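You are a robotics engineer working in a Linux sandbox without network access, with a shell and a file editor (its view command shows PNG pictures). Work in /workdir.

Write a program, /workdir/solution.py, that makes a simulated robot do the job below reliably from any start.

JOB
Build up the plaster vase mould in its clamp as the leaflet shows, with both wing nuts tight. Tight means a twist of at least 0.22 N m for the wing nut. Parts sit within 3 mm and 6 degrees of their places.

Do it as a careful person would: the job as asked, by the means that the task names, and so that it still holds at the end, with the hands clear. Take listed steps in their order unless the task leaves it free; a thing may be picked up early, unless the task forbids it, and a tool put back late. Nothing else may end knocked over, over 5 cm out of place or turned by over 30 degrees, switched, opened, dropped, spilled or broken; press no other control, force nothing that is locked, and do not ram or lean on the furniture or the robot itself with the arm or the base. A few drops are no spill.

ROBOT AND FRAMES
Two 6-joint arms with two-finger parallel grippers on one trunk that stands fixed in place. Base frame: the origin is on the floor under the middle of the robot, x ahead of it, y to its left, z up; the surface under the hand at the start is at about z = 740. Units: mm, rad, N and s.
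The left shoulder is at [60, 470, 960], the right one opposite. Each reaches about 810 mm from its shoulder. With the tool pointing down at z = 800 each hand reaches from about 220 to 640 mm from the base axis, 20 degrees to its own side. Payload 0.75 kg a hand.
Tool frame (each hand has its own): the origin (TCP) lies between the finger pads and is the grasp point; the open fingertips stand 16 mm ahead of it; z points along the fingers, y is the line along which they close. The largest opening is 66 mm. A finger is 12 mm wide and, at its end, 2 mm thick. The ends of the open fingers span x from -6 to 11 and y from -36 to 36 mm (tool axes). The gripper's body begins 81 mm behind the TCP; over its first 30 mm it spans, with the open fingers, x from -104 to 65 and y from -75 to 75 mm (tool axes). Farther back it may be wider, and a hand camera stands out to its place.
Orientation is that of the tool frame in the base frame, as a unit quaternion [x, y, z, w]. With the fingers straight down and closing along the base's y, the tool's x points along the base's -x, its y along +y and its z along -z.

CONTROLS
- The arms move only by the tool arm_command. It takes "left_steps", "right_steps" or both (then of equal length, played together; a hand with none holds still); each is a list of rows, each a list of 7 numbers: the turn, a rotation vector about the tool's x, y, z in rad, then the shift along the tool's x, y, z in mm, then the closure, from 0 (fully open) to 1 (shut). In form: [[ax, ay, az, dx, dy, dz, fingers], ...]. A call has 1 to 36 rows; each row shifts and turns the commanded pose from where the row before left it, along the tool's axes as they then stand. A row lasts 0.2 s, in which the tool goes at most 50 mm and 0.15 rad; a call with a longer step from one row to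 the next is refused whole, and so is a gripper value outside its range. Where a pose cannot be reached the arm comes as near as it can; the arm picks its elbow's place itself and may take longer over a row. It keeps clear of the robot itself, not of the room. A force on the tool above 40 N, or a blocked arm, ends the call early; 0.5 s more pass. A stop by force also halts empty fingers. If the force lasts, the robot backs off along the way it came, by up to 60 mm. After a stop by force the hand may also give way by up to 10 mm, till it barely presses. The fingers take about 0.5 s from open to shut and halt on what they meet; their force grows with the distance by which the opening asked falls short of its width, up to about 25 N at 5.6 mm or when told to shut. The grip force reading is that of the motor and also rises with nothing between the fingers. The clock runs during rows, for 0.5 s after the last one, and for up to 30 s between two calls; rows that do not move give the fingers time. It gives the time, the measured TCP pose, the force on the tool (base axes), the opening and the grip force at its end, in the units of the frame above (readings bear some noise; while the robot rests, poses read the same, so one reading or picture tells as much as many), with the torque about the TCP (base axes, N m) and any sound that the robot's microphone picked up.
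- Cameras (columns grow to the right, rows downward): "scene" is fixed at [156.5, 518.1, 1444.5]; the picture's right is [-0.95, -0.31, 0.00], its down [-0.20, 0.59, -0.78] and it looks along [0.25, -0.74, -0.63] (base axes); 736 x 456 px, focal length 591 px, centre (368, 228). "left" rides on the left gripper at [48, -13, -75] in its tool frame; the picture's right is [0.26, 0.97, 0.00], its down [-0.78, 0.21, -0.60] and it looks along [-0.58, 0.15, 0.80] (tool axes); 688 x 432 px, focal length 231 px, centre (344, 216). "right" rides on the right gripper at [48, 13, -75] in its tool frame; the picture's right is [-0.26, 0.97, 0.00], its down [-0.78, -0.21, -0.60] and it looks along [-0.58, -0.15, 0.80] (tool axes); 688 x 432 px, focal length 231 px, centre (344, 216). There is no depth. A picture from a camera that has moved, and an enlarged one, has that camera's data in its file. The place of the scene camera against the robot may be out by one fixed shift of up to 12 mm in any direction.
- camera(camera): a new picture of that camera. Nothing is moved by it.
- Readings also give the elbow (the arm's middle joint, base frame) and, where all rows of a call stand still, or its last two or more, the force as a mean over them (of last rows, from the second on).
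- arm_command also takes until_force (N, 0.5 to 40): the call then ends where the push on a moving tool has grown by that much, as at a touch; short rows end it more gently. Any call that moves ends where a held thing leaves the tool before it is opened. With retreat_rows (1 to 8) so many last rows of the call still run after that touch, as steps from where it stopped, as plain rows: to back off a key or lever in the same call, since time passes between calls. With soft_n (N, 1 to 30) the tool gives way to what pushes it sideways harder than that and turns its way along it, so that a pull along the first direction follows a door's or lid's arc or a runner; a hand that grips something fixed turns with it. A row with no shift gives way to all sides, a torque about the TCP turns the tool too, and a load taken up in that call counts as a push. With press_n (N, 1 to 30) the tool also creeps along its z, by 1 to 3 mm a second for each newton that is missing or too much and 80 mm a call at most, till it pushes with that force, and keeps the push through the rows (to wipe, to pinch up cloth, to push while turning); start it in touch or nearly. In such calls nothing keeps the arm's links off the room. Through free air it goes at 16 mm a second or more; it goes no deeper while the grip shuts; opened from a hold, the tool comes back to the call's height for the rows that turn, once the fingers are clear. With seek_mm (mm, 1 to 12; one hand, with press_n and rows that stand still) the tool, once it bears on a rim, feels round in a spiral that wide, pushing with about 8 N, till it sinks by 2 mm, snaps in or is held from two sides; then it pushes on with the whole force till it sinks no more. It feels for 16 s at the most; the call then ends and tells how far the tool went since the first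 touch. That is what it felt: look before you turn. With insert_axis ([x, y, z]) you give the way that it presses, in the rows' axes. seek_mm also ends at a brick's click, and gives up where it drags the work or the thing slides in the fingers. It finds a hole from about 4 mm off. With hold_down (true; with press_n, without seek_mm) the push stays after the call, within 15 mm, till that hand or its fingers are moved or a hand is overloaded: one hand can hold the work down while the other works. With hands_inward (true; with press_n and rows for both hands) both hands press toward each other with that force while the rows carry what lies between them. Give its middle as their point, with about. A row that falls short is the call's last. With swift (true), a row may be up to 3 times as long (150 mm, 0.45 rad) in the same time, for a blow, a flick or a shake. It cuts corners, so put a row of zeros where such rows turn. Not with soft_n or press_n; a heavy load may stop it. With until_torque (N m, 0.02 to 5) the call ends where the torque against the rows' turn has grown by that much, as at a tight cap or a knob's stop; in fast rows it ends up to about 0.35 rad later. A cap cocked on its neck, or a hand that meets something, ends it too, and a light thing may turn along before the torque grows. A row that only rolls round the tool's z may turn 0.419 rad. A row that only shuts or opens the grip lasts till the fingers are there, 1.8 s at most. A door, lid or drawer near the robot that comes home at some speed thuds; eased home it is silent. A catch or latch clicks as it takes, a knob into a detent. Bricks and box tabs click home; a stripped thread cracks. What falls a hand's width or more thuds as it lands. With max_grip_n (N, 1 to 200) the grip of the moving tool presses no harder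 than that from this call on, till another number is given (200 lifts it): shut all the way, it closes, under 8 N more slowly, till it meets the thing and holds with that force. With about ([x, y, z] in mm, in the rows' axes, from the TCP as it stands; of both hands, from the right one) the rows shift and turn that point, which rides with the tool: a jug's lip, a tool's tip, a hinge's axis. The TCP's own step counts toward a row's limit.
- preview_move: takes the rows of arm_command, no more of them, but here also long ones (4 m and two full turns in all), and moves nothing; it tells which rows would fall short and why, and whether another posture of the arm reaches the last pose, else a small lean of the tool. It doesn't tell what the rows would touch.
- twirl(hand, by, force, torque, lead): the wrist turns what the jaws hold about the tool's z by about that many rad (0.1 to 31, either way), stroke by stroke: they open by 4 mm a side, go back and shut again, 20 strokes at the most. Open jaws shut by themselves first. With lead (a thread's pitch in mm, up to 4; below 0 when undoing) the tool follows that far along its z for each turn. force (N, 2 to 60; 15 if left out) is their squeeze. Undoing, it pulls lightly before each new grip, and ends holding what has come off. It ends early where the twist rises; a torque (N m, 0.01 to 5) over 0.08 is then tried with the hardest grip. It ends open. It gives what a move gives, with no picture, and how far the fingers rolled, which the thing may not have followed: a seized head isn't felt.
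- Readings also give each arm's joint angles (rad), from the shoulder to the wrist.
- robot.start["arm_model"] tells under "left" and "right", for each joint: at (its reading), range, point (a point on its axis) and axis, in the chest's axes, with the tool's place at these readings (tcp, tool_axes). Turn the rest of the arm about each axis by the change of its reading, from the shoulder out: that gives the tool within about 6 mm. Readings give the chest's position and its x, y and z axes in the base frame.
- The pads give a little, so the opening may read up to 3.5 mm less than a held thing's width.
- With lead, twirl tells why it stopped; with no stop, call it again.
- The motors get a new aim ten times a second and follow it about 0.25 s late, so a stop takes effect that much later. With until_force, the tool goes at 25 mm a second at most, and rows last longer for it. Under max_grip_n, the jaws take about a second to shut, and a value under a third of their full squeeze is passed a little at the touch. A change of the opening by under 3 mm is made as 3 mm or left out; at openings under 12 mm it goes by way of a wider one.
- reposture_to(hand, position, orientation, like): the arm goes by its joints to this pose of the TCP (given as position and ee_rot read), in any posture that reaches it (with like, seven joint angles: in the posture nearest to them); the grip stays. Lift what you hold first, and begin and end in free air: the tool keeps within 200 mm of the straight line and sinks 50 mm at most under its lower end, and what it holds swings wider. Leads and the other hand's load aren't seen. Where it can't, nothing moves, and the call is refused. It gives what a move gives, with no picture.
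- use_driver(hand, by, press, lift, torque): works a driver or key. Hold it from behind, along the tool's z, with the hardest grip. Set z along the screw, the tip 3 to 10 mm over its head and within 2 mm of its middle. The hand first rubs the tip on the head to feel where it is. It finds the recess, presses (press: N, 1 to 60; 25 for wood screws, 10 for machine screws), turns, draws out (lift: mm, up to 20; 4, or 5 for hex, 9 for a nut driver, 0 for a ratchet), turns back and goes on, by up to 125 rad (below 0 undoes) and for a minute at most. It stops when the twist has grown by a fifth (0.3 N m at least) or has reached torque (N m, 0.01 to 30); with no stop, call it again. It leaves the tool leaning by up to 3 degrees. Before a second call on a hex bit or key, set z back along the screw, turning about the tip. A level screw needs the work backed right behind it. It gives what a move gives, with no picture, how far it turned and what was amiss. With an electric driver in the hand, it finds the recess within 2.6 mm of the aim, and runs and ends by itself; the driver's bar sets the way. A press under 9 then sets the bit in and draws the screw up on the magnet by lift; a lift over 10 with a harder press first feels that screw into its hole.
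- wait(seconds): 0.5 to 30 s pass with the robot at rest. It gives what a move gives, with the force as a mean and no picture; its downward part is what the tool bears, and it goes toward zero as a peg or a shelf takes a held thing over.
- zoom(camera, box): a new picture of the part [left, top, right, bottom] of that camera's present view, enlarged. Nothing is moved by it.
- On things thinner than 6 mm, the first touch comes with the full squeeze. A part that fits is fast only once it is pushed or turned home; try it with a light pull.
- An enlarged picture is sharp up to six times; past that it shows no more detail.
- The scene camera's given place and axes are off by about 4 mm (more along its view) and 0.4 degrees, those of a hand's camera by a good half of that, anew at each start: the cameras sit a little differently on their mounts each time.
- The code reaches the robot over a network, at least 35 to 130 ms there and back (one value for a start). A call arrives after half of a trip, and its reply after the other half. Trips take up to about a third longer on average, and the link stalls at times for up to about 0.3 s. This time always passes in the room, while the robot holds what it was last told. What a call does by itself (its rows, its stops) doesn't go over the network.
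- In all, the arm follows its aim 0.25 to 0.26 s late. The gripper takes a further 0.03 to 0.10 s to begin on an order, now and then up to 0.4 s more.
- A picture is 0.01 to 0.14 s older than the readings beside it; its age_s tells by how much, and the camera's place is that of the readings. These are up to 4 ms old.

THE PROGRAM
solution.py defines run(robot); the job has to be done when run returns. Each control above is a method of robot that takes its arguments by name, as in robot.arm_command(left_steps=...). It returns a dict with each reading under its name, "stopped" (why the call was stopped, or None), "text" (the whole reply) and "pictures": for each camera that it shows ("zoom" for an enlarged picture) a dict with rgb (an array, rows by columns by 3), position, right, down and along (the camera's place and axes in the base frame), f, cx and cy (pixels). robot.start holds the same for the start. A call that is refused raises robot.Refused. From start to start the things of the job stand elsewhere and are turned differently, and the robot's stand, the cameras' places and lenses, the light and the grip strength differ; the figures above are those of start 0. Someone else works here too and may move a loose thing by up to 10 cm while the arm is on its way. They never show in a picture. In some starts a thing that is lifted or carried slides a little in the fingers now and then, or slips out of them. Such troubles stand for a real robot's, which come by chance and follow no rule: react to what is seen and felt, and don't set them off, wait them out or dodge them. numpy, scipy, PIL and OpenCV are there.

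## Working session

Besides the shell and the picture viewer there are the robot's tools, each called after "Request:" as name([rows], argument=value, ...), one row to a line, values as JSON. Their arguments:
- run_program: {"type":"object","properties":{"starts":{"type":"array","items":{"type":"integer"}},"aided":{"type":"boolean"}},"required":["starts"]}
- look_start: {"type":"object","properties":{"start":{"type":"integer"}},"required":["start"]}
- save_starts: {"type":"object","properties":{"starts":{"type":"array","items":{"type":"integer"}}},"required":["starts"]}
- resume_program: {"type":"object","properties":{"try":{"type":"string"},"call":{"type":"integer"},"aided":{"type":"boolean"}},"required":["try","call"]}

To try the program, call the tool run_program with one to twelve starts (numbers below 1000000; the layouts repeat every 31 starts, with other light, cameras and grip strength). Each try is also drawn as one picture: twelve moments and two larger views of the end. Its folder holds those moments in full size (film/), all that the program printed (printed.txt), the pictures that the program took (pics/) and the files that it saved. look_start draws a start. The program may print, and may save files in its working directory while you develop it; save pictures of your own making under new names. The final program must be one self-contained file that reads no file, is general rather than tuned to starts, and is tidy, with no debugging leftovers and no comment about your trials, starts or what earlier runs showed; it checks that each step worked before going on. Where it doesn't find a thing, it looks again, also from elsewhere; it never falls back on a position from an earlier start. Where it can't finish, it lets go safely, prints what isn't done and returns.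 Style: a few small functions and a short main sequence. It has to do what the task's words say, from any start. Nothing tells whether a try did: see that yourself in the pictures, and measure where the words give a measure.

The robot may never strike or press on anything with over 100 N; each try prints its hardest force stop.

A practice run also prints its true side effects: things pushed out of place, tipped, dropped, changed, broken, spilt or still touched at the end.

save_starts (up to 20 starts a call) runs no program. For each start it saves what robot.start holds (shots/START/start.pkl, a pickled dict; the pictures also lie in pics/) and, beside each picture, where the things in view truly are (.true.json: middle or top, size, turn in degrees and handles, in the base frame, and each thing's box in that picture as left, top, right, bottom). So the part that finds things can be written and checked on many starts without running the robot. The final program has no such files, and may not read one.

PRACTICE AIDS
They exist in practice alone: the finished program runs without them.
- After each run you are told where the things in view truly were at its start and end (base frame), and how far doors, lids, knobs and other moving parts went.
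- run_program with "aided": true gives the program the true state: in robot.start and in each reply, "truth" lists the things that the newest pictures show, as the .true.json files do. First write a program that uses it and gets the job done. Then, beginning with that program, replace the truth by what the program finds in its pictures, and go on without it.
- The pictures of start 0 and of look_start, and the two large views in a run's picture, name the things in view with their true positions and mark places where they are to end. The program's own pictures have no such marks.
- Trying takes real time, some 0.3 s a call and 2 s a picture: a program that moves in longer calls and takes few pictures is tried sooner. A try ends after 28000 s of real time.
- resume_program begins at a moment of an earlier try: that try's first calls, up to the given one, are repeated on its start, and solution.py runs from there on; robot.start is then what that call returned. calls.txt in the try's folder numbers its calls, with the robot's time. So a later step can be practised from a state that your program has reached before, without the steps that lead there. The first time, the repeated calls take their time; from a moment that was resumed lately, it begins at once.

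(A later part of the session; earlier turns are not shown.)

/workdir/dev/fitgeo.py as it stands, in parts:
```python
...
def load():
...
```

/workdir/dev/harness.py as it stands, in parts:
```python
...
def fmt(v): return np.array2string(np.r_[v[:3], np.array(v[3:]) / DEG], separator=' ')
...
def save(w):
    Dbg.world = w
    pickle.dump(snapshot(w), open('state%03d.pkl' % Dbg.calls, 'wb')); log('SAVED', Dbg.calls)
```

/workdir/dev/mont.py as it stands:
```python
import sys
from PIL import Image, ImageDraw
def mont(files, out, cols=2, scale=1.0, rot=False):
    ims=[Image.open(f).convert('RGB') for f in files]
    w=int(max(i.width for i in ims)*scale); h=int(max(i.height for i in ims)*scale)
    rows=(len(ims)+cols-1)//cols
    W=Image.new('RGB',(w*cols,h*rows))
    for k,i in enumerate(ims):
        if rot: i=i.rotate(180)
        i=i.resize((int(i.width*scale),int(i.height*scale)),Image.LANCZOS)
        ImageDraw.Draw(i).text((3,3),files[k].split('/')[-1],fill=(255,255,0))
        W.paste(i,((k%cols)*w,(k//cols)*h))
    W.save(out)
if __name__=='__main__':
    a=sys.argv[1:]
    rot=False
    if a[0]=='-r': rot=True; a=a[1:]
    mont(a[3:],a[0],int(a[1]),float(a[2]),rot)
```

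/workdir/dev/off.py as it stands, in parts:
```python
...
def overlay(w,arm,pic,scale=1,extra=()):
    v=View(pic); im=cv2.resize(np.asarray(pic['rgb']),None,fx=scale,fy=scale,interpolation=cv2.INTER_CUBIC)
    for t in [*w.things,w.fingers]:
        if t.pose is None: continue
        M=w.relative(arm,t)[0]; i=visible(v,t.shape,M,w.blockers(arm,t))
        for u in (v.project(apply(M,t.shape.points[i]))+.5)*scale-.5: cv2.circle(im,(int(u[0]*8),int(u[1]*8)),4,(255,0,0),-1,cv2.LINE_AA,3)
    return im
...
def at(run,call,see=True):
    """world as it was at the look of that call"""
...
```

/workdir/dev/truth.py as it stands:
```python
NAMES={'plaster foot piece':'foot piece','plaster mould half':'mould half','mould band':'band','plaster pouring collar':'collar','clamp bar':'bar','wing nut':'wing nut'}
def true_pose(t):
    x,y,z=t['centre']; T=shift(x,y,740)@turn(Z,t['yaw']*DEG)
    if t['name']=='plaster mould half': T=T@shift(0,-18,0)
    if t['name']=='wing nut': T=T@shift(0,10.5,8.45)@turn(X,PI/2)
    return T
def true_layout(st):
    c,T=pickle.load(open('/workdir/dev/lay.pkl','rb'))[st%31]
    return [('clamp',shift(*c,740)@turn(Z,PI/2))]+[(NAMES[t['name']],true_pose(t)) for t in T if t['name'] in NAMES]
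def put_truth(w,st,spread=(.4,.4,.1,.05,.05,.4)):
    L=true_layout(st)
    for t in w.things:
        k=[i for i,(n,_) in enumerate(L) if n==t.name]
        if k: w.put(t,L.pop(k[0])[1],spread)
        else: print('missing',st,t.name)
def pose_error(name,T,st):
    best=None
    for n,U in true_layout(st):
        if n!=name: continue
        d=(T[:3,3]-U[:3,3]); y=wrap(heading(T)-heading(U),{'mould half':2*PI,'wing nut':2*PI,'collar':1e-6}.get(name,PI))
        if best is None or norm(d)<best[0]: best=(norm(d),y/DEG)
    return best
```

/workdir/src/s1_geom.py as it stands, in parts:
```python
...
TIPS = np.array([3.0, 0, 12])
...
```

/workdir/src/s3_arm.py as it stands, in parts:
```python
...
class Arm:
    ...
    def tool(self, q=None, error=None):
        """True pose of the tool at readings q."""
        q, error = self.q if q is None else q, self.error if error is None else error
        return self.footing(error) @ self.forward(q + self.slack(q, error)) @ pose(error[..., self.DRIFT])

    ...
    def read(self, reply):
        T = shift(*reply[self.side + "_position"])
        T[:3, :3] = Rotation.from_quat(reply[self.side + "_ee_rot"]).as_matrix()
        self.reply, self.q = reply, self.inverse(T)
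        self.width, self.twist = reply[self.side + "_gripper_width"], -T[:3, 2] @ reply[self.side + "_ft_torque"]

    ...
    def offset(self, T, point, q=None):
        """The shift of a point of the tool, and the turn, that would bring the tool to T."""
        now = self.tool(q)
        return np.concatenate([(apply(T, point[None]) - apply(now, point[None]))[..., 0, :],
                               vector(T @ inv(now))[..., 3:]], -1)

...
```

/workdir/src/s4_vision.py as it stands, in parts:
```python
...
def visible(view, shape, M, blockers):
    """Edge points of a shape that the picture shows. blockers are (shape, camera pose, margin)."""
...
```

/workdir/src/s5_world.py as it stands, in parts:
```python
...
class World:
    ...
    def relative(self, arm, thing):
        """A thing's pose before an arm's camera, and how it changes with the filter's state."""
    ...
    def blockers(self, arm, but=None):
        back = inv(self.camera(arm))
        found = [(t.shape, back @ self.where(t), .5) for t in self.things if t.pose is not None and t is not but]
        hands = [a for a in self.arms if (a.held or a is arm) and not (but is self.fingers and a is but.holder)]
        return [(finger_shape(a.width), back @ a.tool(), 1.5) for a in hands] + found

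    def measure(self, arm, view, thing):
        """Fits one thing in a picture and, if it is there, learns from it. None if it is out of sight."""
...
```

```bash
cd /workdir; python3 - <<'E'
import pickle,json
for f in ['runs/022_start4/ov/757.pic','runs/022_start13/ov/703.pic']:
    s,p,t=pickle.load(open(f,'rb'))
    for x in t if isinstance(t,list) else t.get('things',t): print(json.dumps(x)[:330])
    print()
E
cat dev/off.py dev/crop.py dev/res.py
```

```text
{"name": "plaster foot piece", "centre": [440.0, -31.0, 772.0], "size": [112.0, 80.0, 29.0], "yaw": -90.0, "tilt": 0, "foot_top_z": [758.0, 787.0]}
{"name": "plaster mould half", "centre": [460.0, -31.0, 816.0], "size": [88.0, 44.0, 80.0], "yaw": -90.0, "tilt": 0, "foot_top_z": [776.0, 856.0]}
{"name": "plaster mould half", "centre": [422.0, -31.0, 816.0], "size": [88.0, 44.0, 80.0], "yaw": 90.0, "tilt": 0, "foot_top_z": [776.0, 856.0]}
{"name": "mould band", "centre": [441.0, -31.0, 829.0], "size": [91.0, 122.0, 16.0], "yaw": 90.0, "tilt": 0, "foot_top_z": [821.0, 837.0]}
{"name": "plaster pouring collar", "centre": [442.0, -32.0, 863.0], "size": [54.0, 54.0, 29.0], "yaw": 59.0, "tilt": 0, "foot_top_z": [849.0, 878.0]}
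{"name": "clamp bar", "centre": [440.0, -29.0, 885.0], "size": [200.0, 46.0, 14.0], "yaw": -89.0, "tilt": 0, "foot_top_z": [878.0, 892.0]}
{"name": "wing nut", "centre": [440.0, 52.0, 903.0], "size": [39.0, 17.0, 21.0], "yaw": -145.0, "tilt": 0, "foot_top_z": [892.0, 913.0]}
{"name": "wing nut", "centre": [440.0, -112.0, 903.0], "size": [39.0, 17.0, 21.0], "yaw": 174.0, "tilt": 0, "foot_top_z": [892.0, 913.0]}
{"name": "mould leaflet", "centre": [661.0, -86.0, 873.0], "size": [420.0, 193.0, 265.0], "yaw": -88.0, "tilt": 0, "foot_top_z": [740.0, 1005.0]}
{"name": "drilled post", "centre": [495.0, 350.0, 838.0], "size": [30.0, 30.0, 178.0], "yaw": -90.0, "tilt": 0, "foot_top_z": [749.0, 927.0]}
{"name": "firing rod", "centre": [355.0, 310.0, 763.0], "size": [140.0, 5.0, 5.0], "yaw": 0.0, "tilt": 15, "foot_top_z": [760.0, 766.0]}
{"name": "firing rod", "centre": [355.0, 350.0, 763.0], "size": [140.0, 5.0, 5.0], "yaw": 0.0, "tilt": 15, "foot_top_z": [760.0, 766.0]}
{"name": "rod rest", "centre": [400.0, 350.0, 753.0], "size": [120.0, 260.0, 27.0], "yaw": -90.0, "tilt": 0, "foot_top_z": [740.0, 767.0]}
{"name": "firing rod", "centre": [355.0, 390.0, 763.0], "size": [140.0, 5.0, 5.0], "yaw": 0.0, "tilt": 15, "foot_top_z": [760.0, 766.0]}
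{"name": "carton leaflet", "centre": [711.0, 360.0, 873.0], "size": [420.0, 193.0, 265.0], "yaw": 90.0, "tilt": 0, "foot_top_z": [740.0, 1005.0]}

{"name": "plaster foot piece", "centre": [439.0, -31.0, 772.0], "size": [112.0, 80.0, 29.0], "yaw": 90.0, "tilt": 0, "foot_top_z": [758.0, 787.0]}
{"name": "plaster mould half", "centre": [458.0, -30.0, 816.0], "size": [88.0, 44.0, 80.0], "yaw": -90.0, "tilt": 0, "foot_top_z": [776.0, 856.0]}
{"name": "plaster mould half", "centre": [422.0, -31.0, 816.0], "size": [88.0, 44.0, 80.0], "yaw": 90.0, "tilt": 0, "foot_top_z": [776.0, 856.0]}
{"name": "mould band", "centre": [440.0, -31.0, 829.0], "size": [91.0, 122.0, 16.0], "yaw": 90.0, "tilt": 0, "foot_top_z": [821.0, 837.0]}
{"name": "plaster pouring collar", "centre": [440.0, -32.0, 863.0], "size": [54.0, 54.0, 29.0], "yaw": -23.0, "tilt": 0, "foot_top_z": [849.0, 878.0]}
{"name": "clamp bar", "centre": [441.0, -31.0, 885.0], "size": [200.0, 46.0, 14.0], "yaw": -90.0, "tilt": 0, "foot_top_z": [878.0, 892.0]}
{"name": "wing nut", "centre": [440.0, 52.0, 903.0], "size": [39.0, 17.0, 21.0], "yaw": 22.0, "tilt": 0, "foot_top_z": [892.0, 913.0]}
{"name": "wing nut", "centre": [440.0, -112.0, 903.0], "size": [39.0, 17.0, 21.0], "yaw": -76.0, "tilt": 0, "foot_top_z": [892.0, 913.0]}
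{"name": "drilled post", "centre": [495.0, 350.0, 838.0], "size": [30.0, 30.0, 178.0], "yaw": -90.0, "tilt": 0, "foot_top_z": [749.0, 927.0]}
{"name": "firing rod", "centre": [355.0, 310.0, 763.0], "size": [140.0, 5.0, 5.0], "yaw": 0.0, "tilt": 15, "foot_top_z": [760.0, 766.0]}
{"name": "mould leaflet", "centre": [737.0, -86.0, 873.0], "size": [420.0, 193.0, 265.0], "yaw": -87.0, "tilt": 0, "foot_top_z": [740.0, 1005.0]}
{"name": "firing rod", "centre": [355.0, 350.0, 763.0], "size": [140.0, 5.0, 5.0], "yaw": 0.0, "tilt": 15, "foot_top_z": [760.0, 766.0]}
{"name": "rod rest", "centre": [400.0, 350.0, 753.0], "size": [120.0, 260.0, 27.0], "yaw": -90.0, "tilt": 0, "foot_top_z": [740.0, 767.0]}
{"name": "firing rod", "centre": [355.0, 390.0, 763.0], "size": [140.0, 5.0, 5.0], "yaw": 0.0, "tilt": 15, "foot_top_z": [760.0, 766.0]}
{"name": "carton leaflet", "centre": [711.0, 360.0, 873.0], "size": [420.0, 193.0, 265.0], "yaw": 90.0, "tilt": 0, "foot_top_z": [740.0, 1005.0]}

import pickle,sys,time,glob,os
from PIL import Image
for f in sorted(glob.glob('/workdir/src/s[0-9]*.py')): exec(compile(open(f).read(),f,'exec'))
exec(open('/workdir/dev/truth.py').read())
np.set_printoptions(precision=2,suppress=True,linewidth=200)
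class Rb:
    def __init__(s,start): s.start=start
def overlay(w,arm,pic,scale=1,extra=()):
    v=View(pic); im=cv2.resize(np.asarray(pic['rgb']),None,fx=scale,fy=scale,interpolation=cv2.INTER_CUBIC)
    for t in [*w.things,w.fingers]:
        if t.pose is None: continue
        M=w.relative(arm,t)[0]; i=visible(v,t.shape,M,w.blockers(arm,t))
        for u in (v.project(apply(M,t.shape.points[i]))+.5)*scale-.5: cv2.circle(im,(int(u[0]*8),int(u[1]*8)),4,(255,0,0),-1,cv2.LINE_AA,3)
    return im
def grid(ims,out,cols=2):
    ims=list(ims)+[ims[0]*0]*(-len(ims)%cols)
    Image.fromarray(np.vstack([np.hstack(ims[i:i+cols]) for i in range(0,len(ims),cols)])).save(out)
exec(open('/workdir/dev/harness.py').read().split('_look = look')[0].split('def overlay')[0])
exec('def snapshot'+open('/workdir/dev/harness.py').read().split('def snapshot')[1].split('def traced')[0])
import json
START=pickle.load(open('/workdir/runs/009_start1/log.pkl','rb'))['start']
def load_pic(path):
    j=json.load(open(path[:-4]+'.json')); j['rgb']=np.array(Image.open(path).convert('RGB')); return j
def at(run,call,see=True):
    """world as it was at the look of that call"""
    w=World(Rb(START)); restore(w,pickle.load(open(f'/workdir/runs/{run}/ov/{call:03d}.pkl','rb')))
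    f=f'/workdir/runs/{run}/ov/{call:03d}'
    if os.path.exists(f+'.pic'):
        side,pic,w.truth=pickle.load(open(f+'.pic','rb')); pic['rgb']=cv2.imdecode(pic['rgb'],1); arm=w.arms[side=='left']
    else:
        l=[l for l in open(f'/workdir/runs/{run}/log.txt') if l.startswith('%3d look'%call)][0]; arm=w.arms[l.split()[2]=='l']
        pic=load_pic(f'/workdir/runs/{run}/pics/000_{arm.side}.png'); pic['rgb']=np.array(Image.open(f+'.jpg'))
    arm.view=View(pic); w.moved(arm)
    if see: w.see(arm,arm.view)
    return w,arm,pic
exec(open('/workdir/dev/off.py').read())
# usage: crop.py out name run:call ...   -> raw + overlay crops round the named thing nearest to the tool
def crop(run,call,name,half=45,scale=4):
    w,arm,pic=at(run,call)
    t=min([t for t in w.things if t.name.startswith(name) and t.pose is not None],key=lambda t:norm((w.where(t)-arm.tool())[:3,3]))
    M=w.relative(arm,t)[0]; u=arm.view.project(apply(M,t.shape.middle[None]))[0]
    half=int(max(half,1.3*t.shape.radius*231/M[2,3])); scale=180/half
    out=[]
    for im in (cv2.resize(np.asarray(pic['rgb']),None,fx=scale,fy=scale,interpolation=cv2.INTER_CUBIC),overlay(w,arm,pic,scale)):
        c=cv2.getRectSubPix(im,(360,360),tuple(map(float,u*scale))).copy(); cv2.putText(c,f'{run[-7:]}:{call} {t.support:.2f}',(3,14),0,.45,(255,255,0)); out.append(c)
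    return out
if __name__=='__main__':
    ims=[]
    for a in sys.argv[3:]:
        r,c=a.split(':'); ims+=crop(r,int(c),sys.argv[2])
    grid(ims,sys.argv[1],4)
"""res.py RUN CALL: writes dev/state.py with that saved state, for resume_program"""
import pickle,sys,base64,zlib,os
import numpy as np
run,call=sys.argv[1],int(sys.argv[2])
S=pickle.load(open('/workdir/runs/009_start1/log.pkl','rb'))['start']
S={k:v for k,v in S.items() if k not in('truth','text')}; S['pictures']={k:{a:b for a,b in v.items() if a!='rgb'} for k,v in S['pictures'].items()}
f=f'/workdir/runs/{run}/state{call:03d}.pkl'
if not os.path.exists(f): f=f'/workdir/runs/{run}/ov/{call:03d}.pkl'
blob=base64.b64encode(zlib.compress(pickle.dumps((S,pickle.load(open(f,'rb')))))).decode()
open('/workdir/dev/state.py','w').write(f'''
def resumed(robot):
    import base64, zlib, types
    S, state = pickle.loads(zlib.decompress(base64.b64decode("{blob}")))
    w = World(types.SimpleNamespace(start=S)); restore(w, state); w.robot = Spy(robot); Dbg.world = w
    for a in w.arms:
        a.robot = w.robot; q = a.q; a.read(robot.start)
        if abs(q - a.q).max() > .01: a.aim = a.q + a.sag + a.PLAY * a.way
    return w
''')
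```

View /workdir/runs/022_start4/film.png

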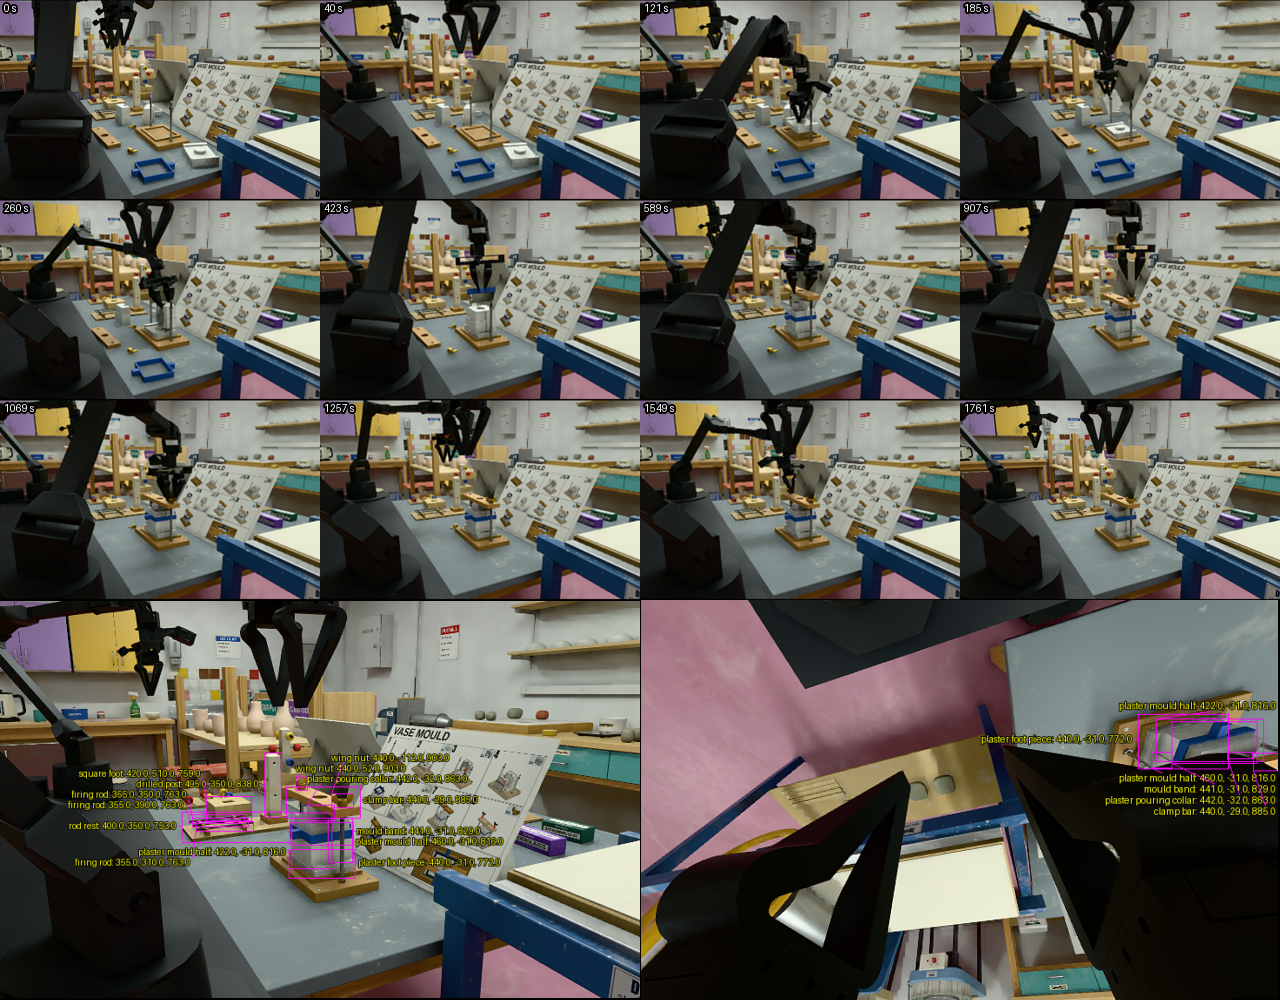

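```bash
cd /workdir; sed -n '/ 21 BRING/,/ 28 TROUBLE/p' runs/022_start3/log.txt | cut -c1-190; python3 dev/crop.py pics/a.png foot 022_start3:26 022_start3:28
```

```text
 21 BRING foot piece t98
 21   plan right goal final w36 lean 0 t102
 21 PICK right foot piece w36 lean 0 tw 0 at [-197.   -63.3   -0.     0.    -0.   167.9] t102
 23   travel [ 2.1 -2.6 -3.7  0.9  1.2 -0.1]
 25   travel [ 3.6 -2.7  8.   0.7 -0.9 -0.5]
 26 look r ba100 fo52 dtool [-1.2 -0.  -4.5  0.2  0.8  0.1] 
 26   search foot piece 0.44
 26   locate foot piece True [-196.8  -64.5   -0.1   -0.    -0.   167.6]
 26 TROUBLE the foot piece is not where it was
 26   plan right goal final w36 lean 0 t134
 26 PICK right foot piece w36 lean 0 tw 0 at [-196.8  -64.5   -0.1   -0.    -0.   167.6] t134
 27   travel [-1.  -4.3  0.1 -0.1  0.1 -0.1]
 28 look r ba98 fo52 dtool [-0.1 -0.2 -0.2  0.  -0.   0. ] 
 28   search foot piece 0.42
 28   locate foot piece True [-197.   -64.5   -0.1   -0.    -0.   168.1]
 28 TROUBLE the foot piece is not where it was
```

View /workdir/pics/a.png

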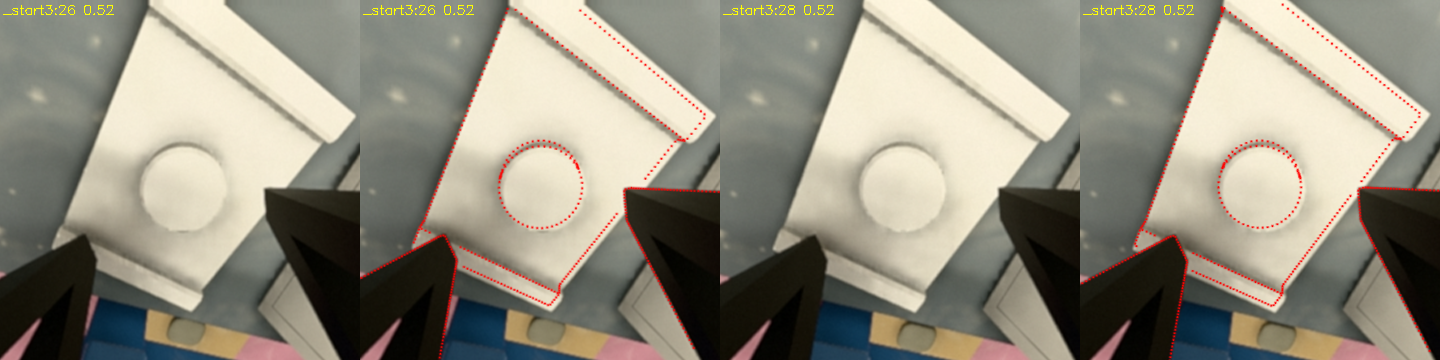

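```bash
cd /workdir; sed -n '1,/ 21 BRING/p' runs/022_start3/log.txt | cut -c1-190; cat dev/truth.py; python3 dev/mont.py pics/a.png 3 0.7 runs/022_start3/ov/0{0,1,2}*.jpg; ls runs/022_start3/ov/*.jpg
```

```text
  0 FIND_CLAMP  t0
  1   travel [ 4.3 -0.1 -2.9  0.8  1.1 -0.2]
  2   travel [-1.4  2.3  0.3  0.   0.2 -0. ]
  3 look r  dtool [-0. -0. -0. -0.  0.  0.] 
  3   search clamp 0.54
  3 SURVEY  t11
  4   travel [ 1.6 -0.8 -0.5 -0.3 -0.3  0. ]
  5 look r cl85 dtool [-4.5  1.9  1.1  0.4  0.2  3.1] 
  6   travel [ 0.1 -0.9 -3.7 -0.8  0.5 -0. ]
  7 look r cl83 dtool [-2.5 -5.   1.   0.1 -0.5 -0.5] 
  8   travel [ 0.   1.3  4.4  0.1 -0.9  0.1]
  9 look r cl92 dtool [ 2.6 -0.2  0.8 -0.1  0.1  0.1] 
 10   travel [ 1.8 -0.8  0.4 -0.2 -0.2  0. ]
 11 look r cl95 dtool [ 1.   0.7 -2.1  0.3  0.1  0. ] 
 12   travel [ 1.1  1.6 -3.4 -0.6  1.1  0.4]
 14   travel [-3.1  0.8  9.4 -1.1 -0.1  0.1]
 15 look l cl90 dtool [ 9.7  2.6 -4.  -0.2  0.1  2.7] 
 16   travel [ 0.6  1.5  1.4 -0.4 -0.   0.3]
 17 look l cl97 dtool [-5.   4.4 -0.6  0.5 -0.3  0.7] 
 18   travel [ 1.9 -2.1  1.  -0.3 -0.3  0.1]
 19 look l cl95 dtool [ 0.5 -1.   1.5  0.1  0.1  0.2] 
 20   travel [ 0.  -0.4  1.2  0.2 -0.  -0.2]
 21 look l cl96 dtool [-0.4 -0.5 -1.1 -0.2  0.1 -0.2] 
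 21   search bar 0.80
 21   locate bar True [   2.8  173.     0.    -0.     0.  -177.6]
 21   search band 0.61
 21   locate band True [-236.3  149.6    0.     0.    -0.   108.8]
 21   search foot piece 0.52
 21   locate foot piece True [-197.   -63.3   -0.     0.    -0.   167.9]
 21   search mould half 0.48
 21   locate mould half True [211.5   6.7   0.    0.   -0.   14.2]
 21   search mould half 0.42
 21   locate mould half True [203.6 -41.1  -0.    0.   -0.  171.5]
 21   search collar 0.62
 21   locate collar True [267.3 186.7   0.    0.   -0.  142.1]
 21   search wing nut 0.53
 21   locate wing nut True [ 91.  116.1   8.5  88.  -22.4 -22.4]
 21   search wing nut 0.44
 21   locate wing nut True [218.  182.    8.5  75.  -59.6 -59.6]
 21 SAVED 21
 21 BRING foot piece t98
NAMES={'plaster foot piece':'foot piece','plaster mould half':'mould half','mould band':'band','plaster pouring collar':'collar','clamp bar':'bar','wing nut':'wing nut'}
def true_pose(t):
    x,y,z=t['centre']; T=shift(x,y,740)@turn(Z,t['yaw']*DEG)
    if t['name']=='plaster mould half': T=T@shift(0,-18,0)
    if t['name']=='wing nut': T=T@shift(0,10.5,8.45)@turn(X,PI/2)
    return T
def true_layout(st):
    c,T=pickle.load(open('/workdir/dev/lay.pkl','rb'))[st%31]
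    return [('clamp',shift(*c,740)@turn(Z,PI/2))]+[(NAMES[t['name']],true_pose(t)) for t in T if t['name'] in NAMES]
def put_truth(w,st,spread=(.4,.4,.1,.05,.05,.4)):
    L=true_layout(st)
    for t in w.things:
        k=[i for i,(n,_) in enumerate(L) if n==t.name]
        if k: w.put(t,L.pop(k[0])[1],spread)
        else: print('missing',st,t.name)
def pose_error(name,T,st):
    best=None
    for n,U in true_layout(st):
        if n!=name: continue
        d=(T[:3,3]-U[:3,3]); y=wrap(heading(T)-heading(U),{'mould half':2*PI,'wing nut':2*PI,'collar':1e-6}.get(name,PI))
        if best is None or norm(d)<best[0]: best=(norm(d),y/DEG)
    return best
runs/022_start3/ov/003.jpg
runs/022_start3/ov/005.jpg
runs/022_start3/ov/007.jpg
runs/022_start3/ov/009.jpg
runs/022_start3/ov/011.jpg
runs/022_start3/ov/015.jpg
runs/022_start3/ov/017.jpg
runs/022_start3/ov/019.jpg
runs/022_start3/ov/021.jpg
runs/022_start3/ov/026.jpg
runs/022_start3/ov/028.jpg
runs/022_start3/ov/030.jpg
runs/022_start3/ov/032.jpg
runs/022_start3/ov/034.jpg
runs/022_start3/ov/036.jpg
```

View /workdir/pics/a.png

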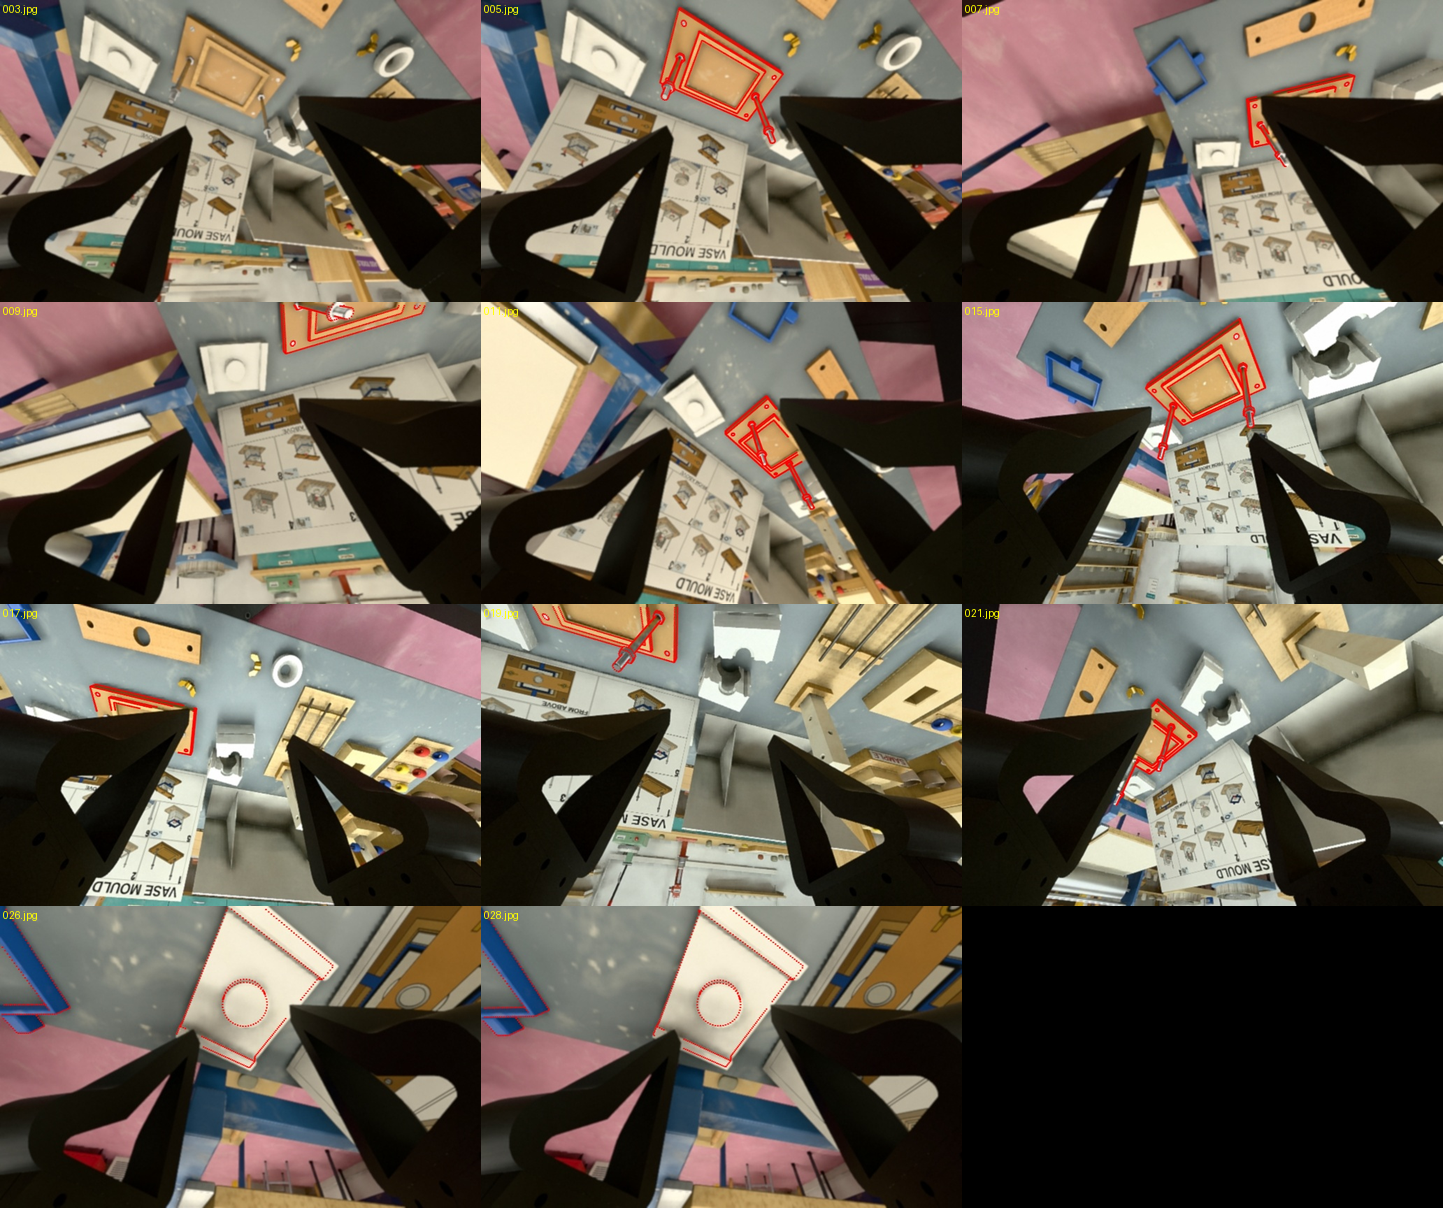

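```bash
cd /workdir; export OMP_NUM_THREADS=1 OPENBLAS_NUM_THREADS=1; cat > /tmp/t.py <<'E'
exec(open('/workdir/dev/off.py').read())
w,arm,pic=at('022_start3',26,False)
b=arm.tool()
for t in (w.foot,w.band):
    M,G=w.relative(arm,t); print('sd',np.sqrt(np.diag(G@w.covariance@G.T)), len(visible(arm.view,t.shape,M,w.blockers(arm,t))))
    print(t.name,w.measure(arm,arm.view,t),t.support,fmt(arm.offset(b,TIPS)))
w,arm,pic=at('022_start3',26,False)
for t in (w.band,w.foot):
    M,G=w.relative(arm,t); print('sd',np.sqrt(np.diag(G@w.covariance@G.T)))
    print(t.name,w.measure(arm,arm.view,t),t.support,fmt(arm.offset(b,TIPS)))
    if t is w.band: Image.fromarray(overlay(w,arm,pic,3)[:800,:900]).save('pics/a.png')
E
python3 /tmp/t.py
```

```text
sd [6.7 5.8 1.9 0.  0.  0.1] 307
foot piece True 0.8143322475570033 [-0.5  0.3  0.1 -0.3  0.2  0. ]
sd [5.  5.  0.9 0.  0.  0.1] 139
band True 0.9078014184397163 [-0.9  0.2 -0.1 -0.2 -0.2  0. ]
sd [6.  5.7 1.9 0.  0.  0.1]
band True 0.993006993006993 [-2.3 -0.8 -5.6 -0.1  0.7  0. ]
sd [5.6 5.1 1.  0.  0.  0.1]
foot piece False 0.4440894568690096 [-2.3 -0.8 -5.6 -0.1  0.7  0. ]
```

View /workdir/pics/a.png

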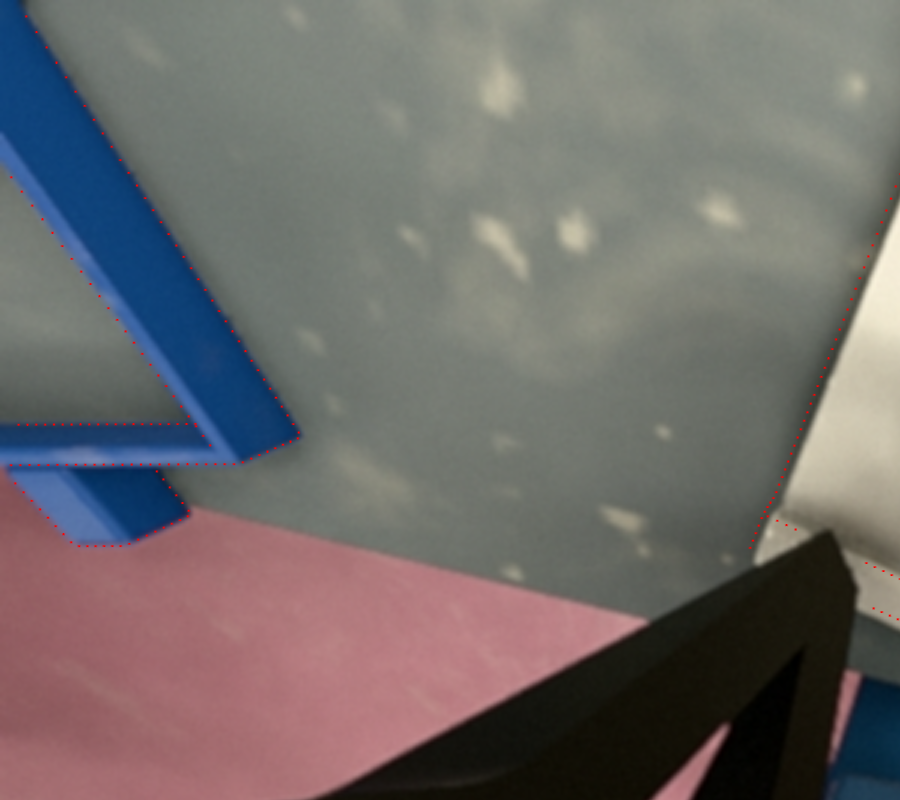

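```bash
cd /workdir; sed -n '/115 BRING/,/232 TROUBLE/p' runs/022_start9/log.txt | cut -c1-200
```

```text
115 BRING band t349
115   plan right goal final w11.5 lean 14 t349
115 PICK right band w11.5 lean 15 tw 0 at [-215.7  139.9   -0.6   -0.1   -0.1  158.6] t349
117   travel [ 5.8  0.3 -1.4  1.3  1.8 -0.2]
119   travel [ 3.6  1.3  6.6  0.7 -0.9 -0.1]
120 look r cl82 ba90 fo100 dtool [-1.3  1.5 -1.6  0.3  0.2  0.4] 
121   move  miss [ 1.   0.5  2.9  0.2 -0.3 -0.2] F [1.3 0.6 3.1]
122 look r cl77 ba84 dtool [-0.2 -0.   0.3  0.  -0.   0.1] 
123   move  miss [ 0.7  0.4  1.5 -0.1 -0.2 -0.1] F [2.4 1.2 3.1]
123   trim True [ 0.7  0.4  1.5 -0.1 -0.2 -0.1]
124   move  miss [-0.1  0.9 -0.9 -0.   0.1 -0.2] F [1.5 1.7 2.7]
125   grip 0 -> 13.0 26.6N
126   move  miss [ 1.1  1.7  2.8  0.5  0.  -0.2] F [ 1.9  1.6 -5.3]
127 look r cl83 ba96 co86 dtool [-0.4  0.3  0.2  0.1 -0.2 -0.2] dheld[-1.5 -2.4 -0.3 -0.8  1.  -1. ]
127   pick in hand vs plan [-2.5 -2.8 -1.1 -0.9  1.  -1.2]
127   plan right goal final w11.5 lean 14 t383
127 INSERT  t383
129   travel [ 1.4 -2.   1.3  0.2 -0.3  0.1]
130 look r cl96 ba80 fo94 mo89 dtool [-1.6  0.3  0.2  0.4 -0.4 -0.1] dheld[ 0.4 -0.3 -0.3  0.2 -0.   0.6]
131   move  miss [ 2.1  2.3  6.6  0.6 -0.6  0. ] F [ 8.8 14.5 -1. ]
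132 look r cl97 ba90 fo91 mo86 dtool [-0.1 -0.4  0.5 -0.  -0.1  0. ] dheld[ 0.1 -0.6 -0.7 -0.2 -0.5  0.2]
133   move  miss [ 1.3  0.  -2.6  0.1  0.2 -0.1] F [ -5.1 -10.6  -0.5]
139   trim False [-0.  -0.8 -2.2 -0.4  0.3  0.3]
140 look r cl96 ba85 fo97 mo87 dtool [-0.2 -0.1 -0.4  0.   0.   0. ] dheld[ 0.1 -0.1 -0.1 -0.1 -0.2  0.1]
141   follow [  0.2  -0.8 116.4  -0.4  -0.7  -0.1] F [-1.1 -0.7  2.1]
142   move touch miss [-1.9  0.1 -4.9 -0.3  0.6 -0.5] F [ -6.3 -11.2   5.8]
143 look r cl90 ba53 fo91 mo91 dtool [-0.2 -0.2 -0.4  0.  -0.2  0.1] dheld[-0.3 -0.4  0.5 -0.7 -0.1 -0.4]
144 look r cl88 fo93 mo89 dtool [-0.   0.1  0.9  0.1 -0.2  0. ] dheld[-0.  0. -0.  0.  0. -0.]
145   follow [-2.  -1.3 82.5  0.2 -0.  -0.3] F [ -6.5 -11.4   2.5]
145   move touch miss [-0.2  1.2  0.4 -0.  -0.2  0.3] F [ -6.5 -11.4   2.5]
146   trim True [-0.8  0.8  0.6  0.2 -0.3 -0.6]
146   insert [-1.5 -1.9 82.4  0.3  0.2  0.6]
147   grip 25 -> 25.0 0.1N
148   move  miss [ 3.   2.4  8.5  0.5 -0.9 -0.3] F [-0.8  0.3 -4.5]
149 look r cl95 ba75 fo97 mo85 mo!43 co96 dtool [-0.6  0.5 -0.5 -0.1 -0.   0. ] 
149   release ba[ 0.4 -1.4 83.8 -2.  -0.9 -0.2] fo[ -0.7   0.1  18.4  -0.   -0.1 179.8] mo[-0.9 -1.3 36.3  0.   0.4 -0.6] mo[  -0.5   -0.8   36.7   -0.1   -0.3 -179.6]
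149   misfit band [1.1 3.3 2.2]
149 TROUBLE the band does not sit right
149   plan left goal final w11.5 lean 9 t445
149 PICK left band w11.5 lean 11 tw 0 at [ 0.4 -1.4 83.8 -2.  -0.9 -0.2] t445
151   travel [ 0.9  3.3 -8.4 -0.5  1.9  0.1]
153   travel [-0.3 -0.8  7.7 -1.  -0.4  0.1]
154 look l cl95 ba71 fo94 mo95 mo!43 co98 wi89 wi91 dtool [ 0.2 -0.6  0.3  0.  -0.2 -0. ] 
155   move  miss [-0.1 -1.3  2.6 -0.4 -0.1  0.1] F [ 0.9 -2.3  3.2]
156 look l cl96 ba81 fo93 mo98 mo!48 co95 wi88 wi97 dtool [-0.1 -0.1 -0.1 -0.  -0.1  0. ] 
157   move  miss [-0.  -0.  -0.1 -0.2  0.1  0.2] F [ 0.  -1.   2.8]
157   trim True [-0.  -0.  -0.1 -0.2  0.1  0.2]
158   move  miss [ 1.2 -0.5 -0.6  0.2 -0.2 -0.3] F [-2.3  1.1  4. ]
159   grip 0 -> 13.0 25.3N
160   move  miss [ 0.6 -1.   7.5 -0.8 -0.5  0.1] F [-1.3 -0.6 -5.3]
161 look l cl96 ba76 fo82 mo90 co97 wi90 wi100 dtool [ 0.  -0.3  0.2 -0.  -0.1  0. ] dheld[  1.3   1.3  13.6 -17.3  -1.3   0.7]
161   pick in hand vs plan [  0.5   0.1  13.2 -17.5  -1.5   0.4]
161   plan left goal final w11.5 lean 7 t482
161 INSERT  t482
162   travel [-1.7  0.1 -3.6  0.3  0.2  0. ]
163 look l cl93 ba100 ba80 fo74 mo92 co95 wi90 wi92 dtool [ 0.1  0.8 -0.3  0.   0.2 -0. ] dheld[-0.  -0.1  1.3 -1.6 -0.1 -0.1]
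164   move  miss [-0.2 -0.1  0.  -0.   0.3 -0.2] F [ 1.2 -1.8  3.2]
165 look l cl90 ba98 ba83 fo83 mo84 co96 wi92 wi87 dtool [ 0.2  0.1 -0.  -0.1  0.1  0. ] dheld[-0.1 -0.1  1.7 -1.5 -0.6 -0.3]
166   move  miss [-0.5 -1.7 -0.5 -0.1  0.1  0. ] F [-10.4  11.3  -1.2]
167   trim True [ 0.2  0.2 -0.7  0.5 -0.3  0.1]
168 look l cl87 ba100 ba77 fo79 mo85 co95 wi87 wi90 dtool [ 0.1 -0.1  0.3 -0.   0.1 -0. ] dheld[ 0.1  0.1  0.2  0.  -0.2  0.1]
169   follow [ -2.3  -2.3 114.    0.3   0.3  -0.1] F [-11.3  13.6  -1.7]
170   move touch miss [ -0.2   1.4 -13.4   0.3   0.6  -0.4] F [ 0.6 -0.3 21.1]
171 look l cl91 ba100 ba91 fo96 mo81 co97 wi88 wi88 dtool [ 0.5 -0.3 -0.2 -0.   0.1  0. ] dheld[ 0.3  0.2 -0.9  1.2 -0.2  0.2]
172   follow [ -1.   -0.5 118.6   0.5  -0.3   0.7] F [-1.   1.1 -3.6]
172   move touch miss [-0.1 -0.7  5.9 -0.3  0.  -0.1] F [-1.   1.1 -3.6]
173   move  miss [-0.6  0.6  6.6 -0.5  0.1 -0.2] F [ 11.9 -13.2  -0.2]
174 look l cl89 ba100 ba79 fo92 mo72 co97 wi92 wi89 dtool [-0.3  0.3  0.2  0.   0.1 -0. ] dheld[-0.1 -0.2  1.  -1.2 -0.5 -0.2]
175   move  miss [ 0.4  1.1  1.7  0.4 -0.1 -0. ] F [ 10.3 -11.2  -1.2]
178   trim True [ 0.1  0.3 -0.9  0.4  0.2  0.4]
179 look l cl86 ba98 ba78 fo93 mo74 co96 wi89 wi89 dtool [ 0.3 -0.1 -0.1 -0.   0.   0.1] dheld[ 0.2  0.1 -0.2  0.2 -0.3  0.1]
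180   follow [  0.2  -1.  117.4  -0.2   0.1  -0.4] F [ 0.7 -0.7  1.1]
181   move touch miss [  0.3   0.7 -13.7   0.1   0.2  -0.3] F [-0.4  0.6 19.6]
182 look l cl87 ba98 ba82 fo96 mo78 co97 wi93 wi88 dtool [ 0.1 -0.2 -0.3  0.   0.  -0.1] dheld[ 0.2  0.1 -0.6  0.7 -0.1  0.2]
183   follow [ -1.    0.2 123.1   0.6  -0.2   0.7] F [-0.2  0.6 -4.1]
183   move touch miss [ 0.5 -0.2  1.4 -0.2 -0.1 -0.1] F [-0.2  0.6 -4.1]
184   move  miss [-0.2 -0.9 -0.7 -0.4  0.2 -0.2] F [ 0.1 -0.6 -4.8]
185 look l cl84 ba100 ba86 fo95 mo71 co98 wi93 wi93 dtool [-0.   0.5  0.4 -0.  -0.1  0. ] dheld[-0.1 -0.  -1.4  1.1  0.6  0.1]
186   move  miss [-0.8  0.  -0.7  0.2  0.1  0.1] F [ 12.3 -13.3   0.3]
186   trim True [-0.8  0.  -0.7  0.2  0.1  0.1]
187 look l cl87 ba100 ba88 fo92 mo77 co98 wi88 wi91 dtool [ 0.2  0.1 -0.2 -0.   0.  -0. ] dheld[-0.1  0.1 -0.2  0.3  0.  -0. ]
188   follow [ -2.6  -3.5 121.1  -0.2   0.6  -0.2] F [-0.4  0.5  5.9]
189   move touch miss [ -4.7   5.  -42.2   2.2   1.9  -0.5] F [-6.8  9.5 32. ]
190 look l cl92 ba100 ba83 fo94 mo72 co97 wi88 wi85 dtool [-0.  -0.4 -0.  -0.   0.  -0. ] dheld[ 0.2 -0.1  2.4 -2.3 -0.3  0.2]
191   follow [ -5.6  -6.5 126.1  -4.4   1.8   0.7] F [-3.4  4.  -0.9]
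191   move touch miss [-1.  -0.  -1.5 -0.1  0.2 -0. ] F [-3.4  4.  -0.9]
192   move  miss [-0.2  0.9 -2.7  0.2  0.3  0. ] F [-10.6  12.2  -2.2]
193 look l cl85 ba99 ba75 fo95 mo76 co97 wi91 wi91 dtool [-0.1  0.2  0.1 -0.   0.  -0. ] dheld[ 0.1  0.2  0.3  0.  -0.4  0.1]
194   move  miss [ 0.8 -0.2  3.7  0.  -0.3  0.1] F [ 8.4 -9.2 -1.4]
195   trim True [-0.4 -0.3  0.4  0.1  0.3  0.1]
196 look l cl86 ba100 ba71 fo93 mo67 co97 wi90 wi91 dtool [-0.   0.  -0.1  0.1 -0.   0.1] dheld[ 0.1  0.   0.   0.1 -0.3  0. ]
197   follow [  0.4  -0.3 119.9  -0.5   0.2  -0.3] F [ 1.5 -1.4  2.6]
198   move touch miss [  0.2   1.1 -15.8   0.2   0.1  -0.3] F [-6.4  7.2 14.7]
199 look l cl86 ba100 ba75 fo94 mo71 co96 wi92 wi97 dtool [ 0.  -0.4 -0.1  0.   0.  -0. ] dheld[ 0.1 -0.  -0.4  0.1 -0.2  0. ]
200   follow [ -2.1  -0.9 124.4   0.2   0.2   0.4] F [ 5.2 -6.1 -2.1]
200   move touch miss [-0.   0.3  0.1  0.1 -0.2 -0.1] F [ 5.2 -6.1 -2.1]
201   move  miss [-1.4  0.3 -4.7  0.1  0.2 -0.2] F [-10.9  12.6  -2.9]
202 look l cl84 ba98 ba76 fo90 mo90 co98 wi89 wi89 dtool [ 0.3  0.5  0.3 -0.1 -0.  -0.1] dheld[-0.1 -0.1  0.  -0.1  0.2 -0. ]
203   move  miss [-0.4  0.5 -1.1 -0.   0.1 -0. ] F [-0.2  0.2  2.3]
203   trim True [-0.4  0.5 -1.1 -0.   0.1 -0. ]
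204 look l cl83 ba100 ba69 fo96 mo81 co97 wi90 wi92 dtool [-0.2  0.   0.  -0.   0.   0.1] dheld[ 0.   0.   0.1 -0.  -0.2 -0. ]
205   follow [ -5.5  -2.6 120.7  -0.4  -0.1  -0.3] F [-3.2  4.1  5.4]
206   move touch miss [ -1.1   7.2 -31.4   2.3   1.4   0. ] F [ 2.3 -3.7 29.3]
207 look l cl88 ba100 ba!49 fo88 mo79 co98 wi90 wi100 dtool [ 0.1 -0.2 -0.3  0.   0.1  0. ] dheld[ 0. -0.  0. -0. -0.  0.]
208 look l cl86 ba100 ba79 fo88 mo82 co98 wi93 wi100 dtool [0.1 0.3 0.5 0.1 0.  0.1] dheld[ -0.8  -3.2 -11.8   4.4  -3.8  -0.2]
209 STOPPED arm_command stopped in row 3 (left hand): the held thing left the tool; the commanded pose is now the measured one
209 TROUBLE the left arm was stopped: stopped in row 3 (left hand): the held thing left the tool; the commanded pose is now the measured one
210   grip 66 -> 65.5 0.1N
211   move  miss [ 2.8  0.5 -8.2  0.7 -0.4 -0. ] F [-11.8  12.2  -2.3]
211 SURVEY  t620
213   travel [ 4.2 -2.4 -3.7  1.5  1.4  0.3]
215   travel [ 0.7  1.   7.9  0.7 -0.8  0.3]
216 look r cl85 ba99 fo85 mo83 mo90 wi93 dtool [-1.4  1.4 -0.5 -0.7 -0.1 -0.3] 
217   travel [-1.4  0.3 -1.9 -0.1  0.6 -0.2]
218 look r cl94 ba98 mo96 dtool [-0.2 -0.9 -0.6  0.3 -0.   0.1] 
219   travel [-0.3 -2.8  2.9 -0.  -0.4  0.3]
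220 look r cl87 fo93 mo71 mo79 co95 wi83 dtool [-0.6 -0.8 -0.2  0.  -0.1 -0. ] 
221   travel [-0.4 -0.1 -0.4  0.2  0.3  0.1]
222 look r cl89 ba89 fo98 mo75 mo85 co94 dtool [-0.3  0.5  0.1  0.  -0.1  0.2] 
223   travel [ 1.2  1.3 -3.7 -0.5  1.1 -0.4]
225   travel [-0.7 -0.4 12.3 -1.3 -0.7 -0.3]
226 look l cl95 fo93 mo79 mo98 co95 wi96 wi82 dtool [-0.6  0.2 -0.6 -0.2 -0.3 -0.2] 
227   travel [ 0.7 -0.3  0.8  0.2 -0.1  0. ]
228 look l cl96 ba100 fo92 mo78 mo91 co91 wi98 wi97 dtool [ 0.8 -0.7 -1.4  0.2  0.   0.1] 
229   travel [ 0.4 -0.8  5.2 -0.2 -0.6 -0.2]
230 look l cl95 co96 wi96 dtool [-1.2 -0.1  0.3 -0.  -0.  -0.1] 
231   travel [-1.   1.6 -1.4  0.   0.4 -0.2]
232 look l cl94 ba89 fo93 mo61 co100 wi96 wi98 dtool [ 2.  -0.3 -0.1 -0.   0.2  0. ] 
232   search band 0.21
232   locate band False 
232 TROUBLE the band was not found
```

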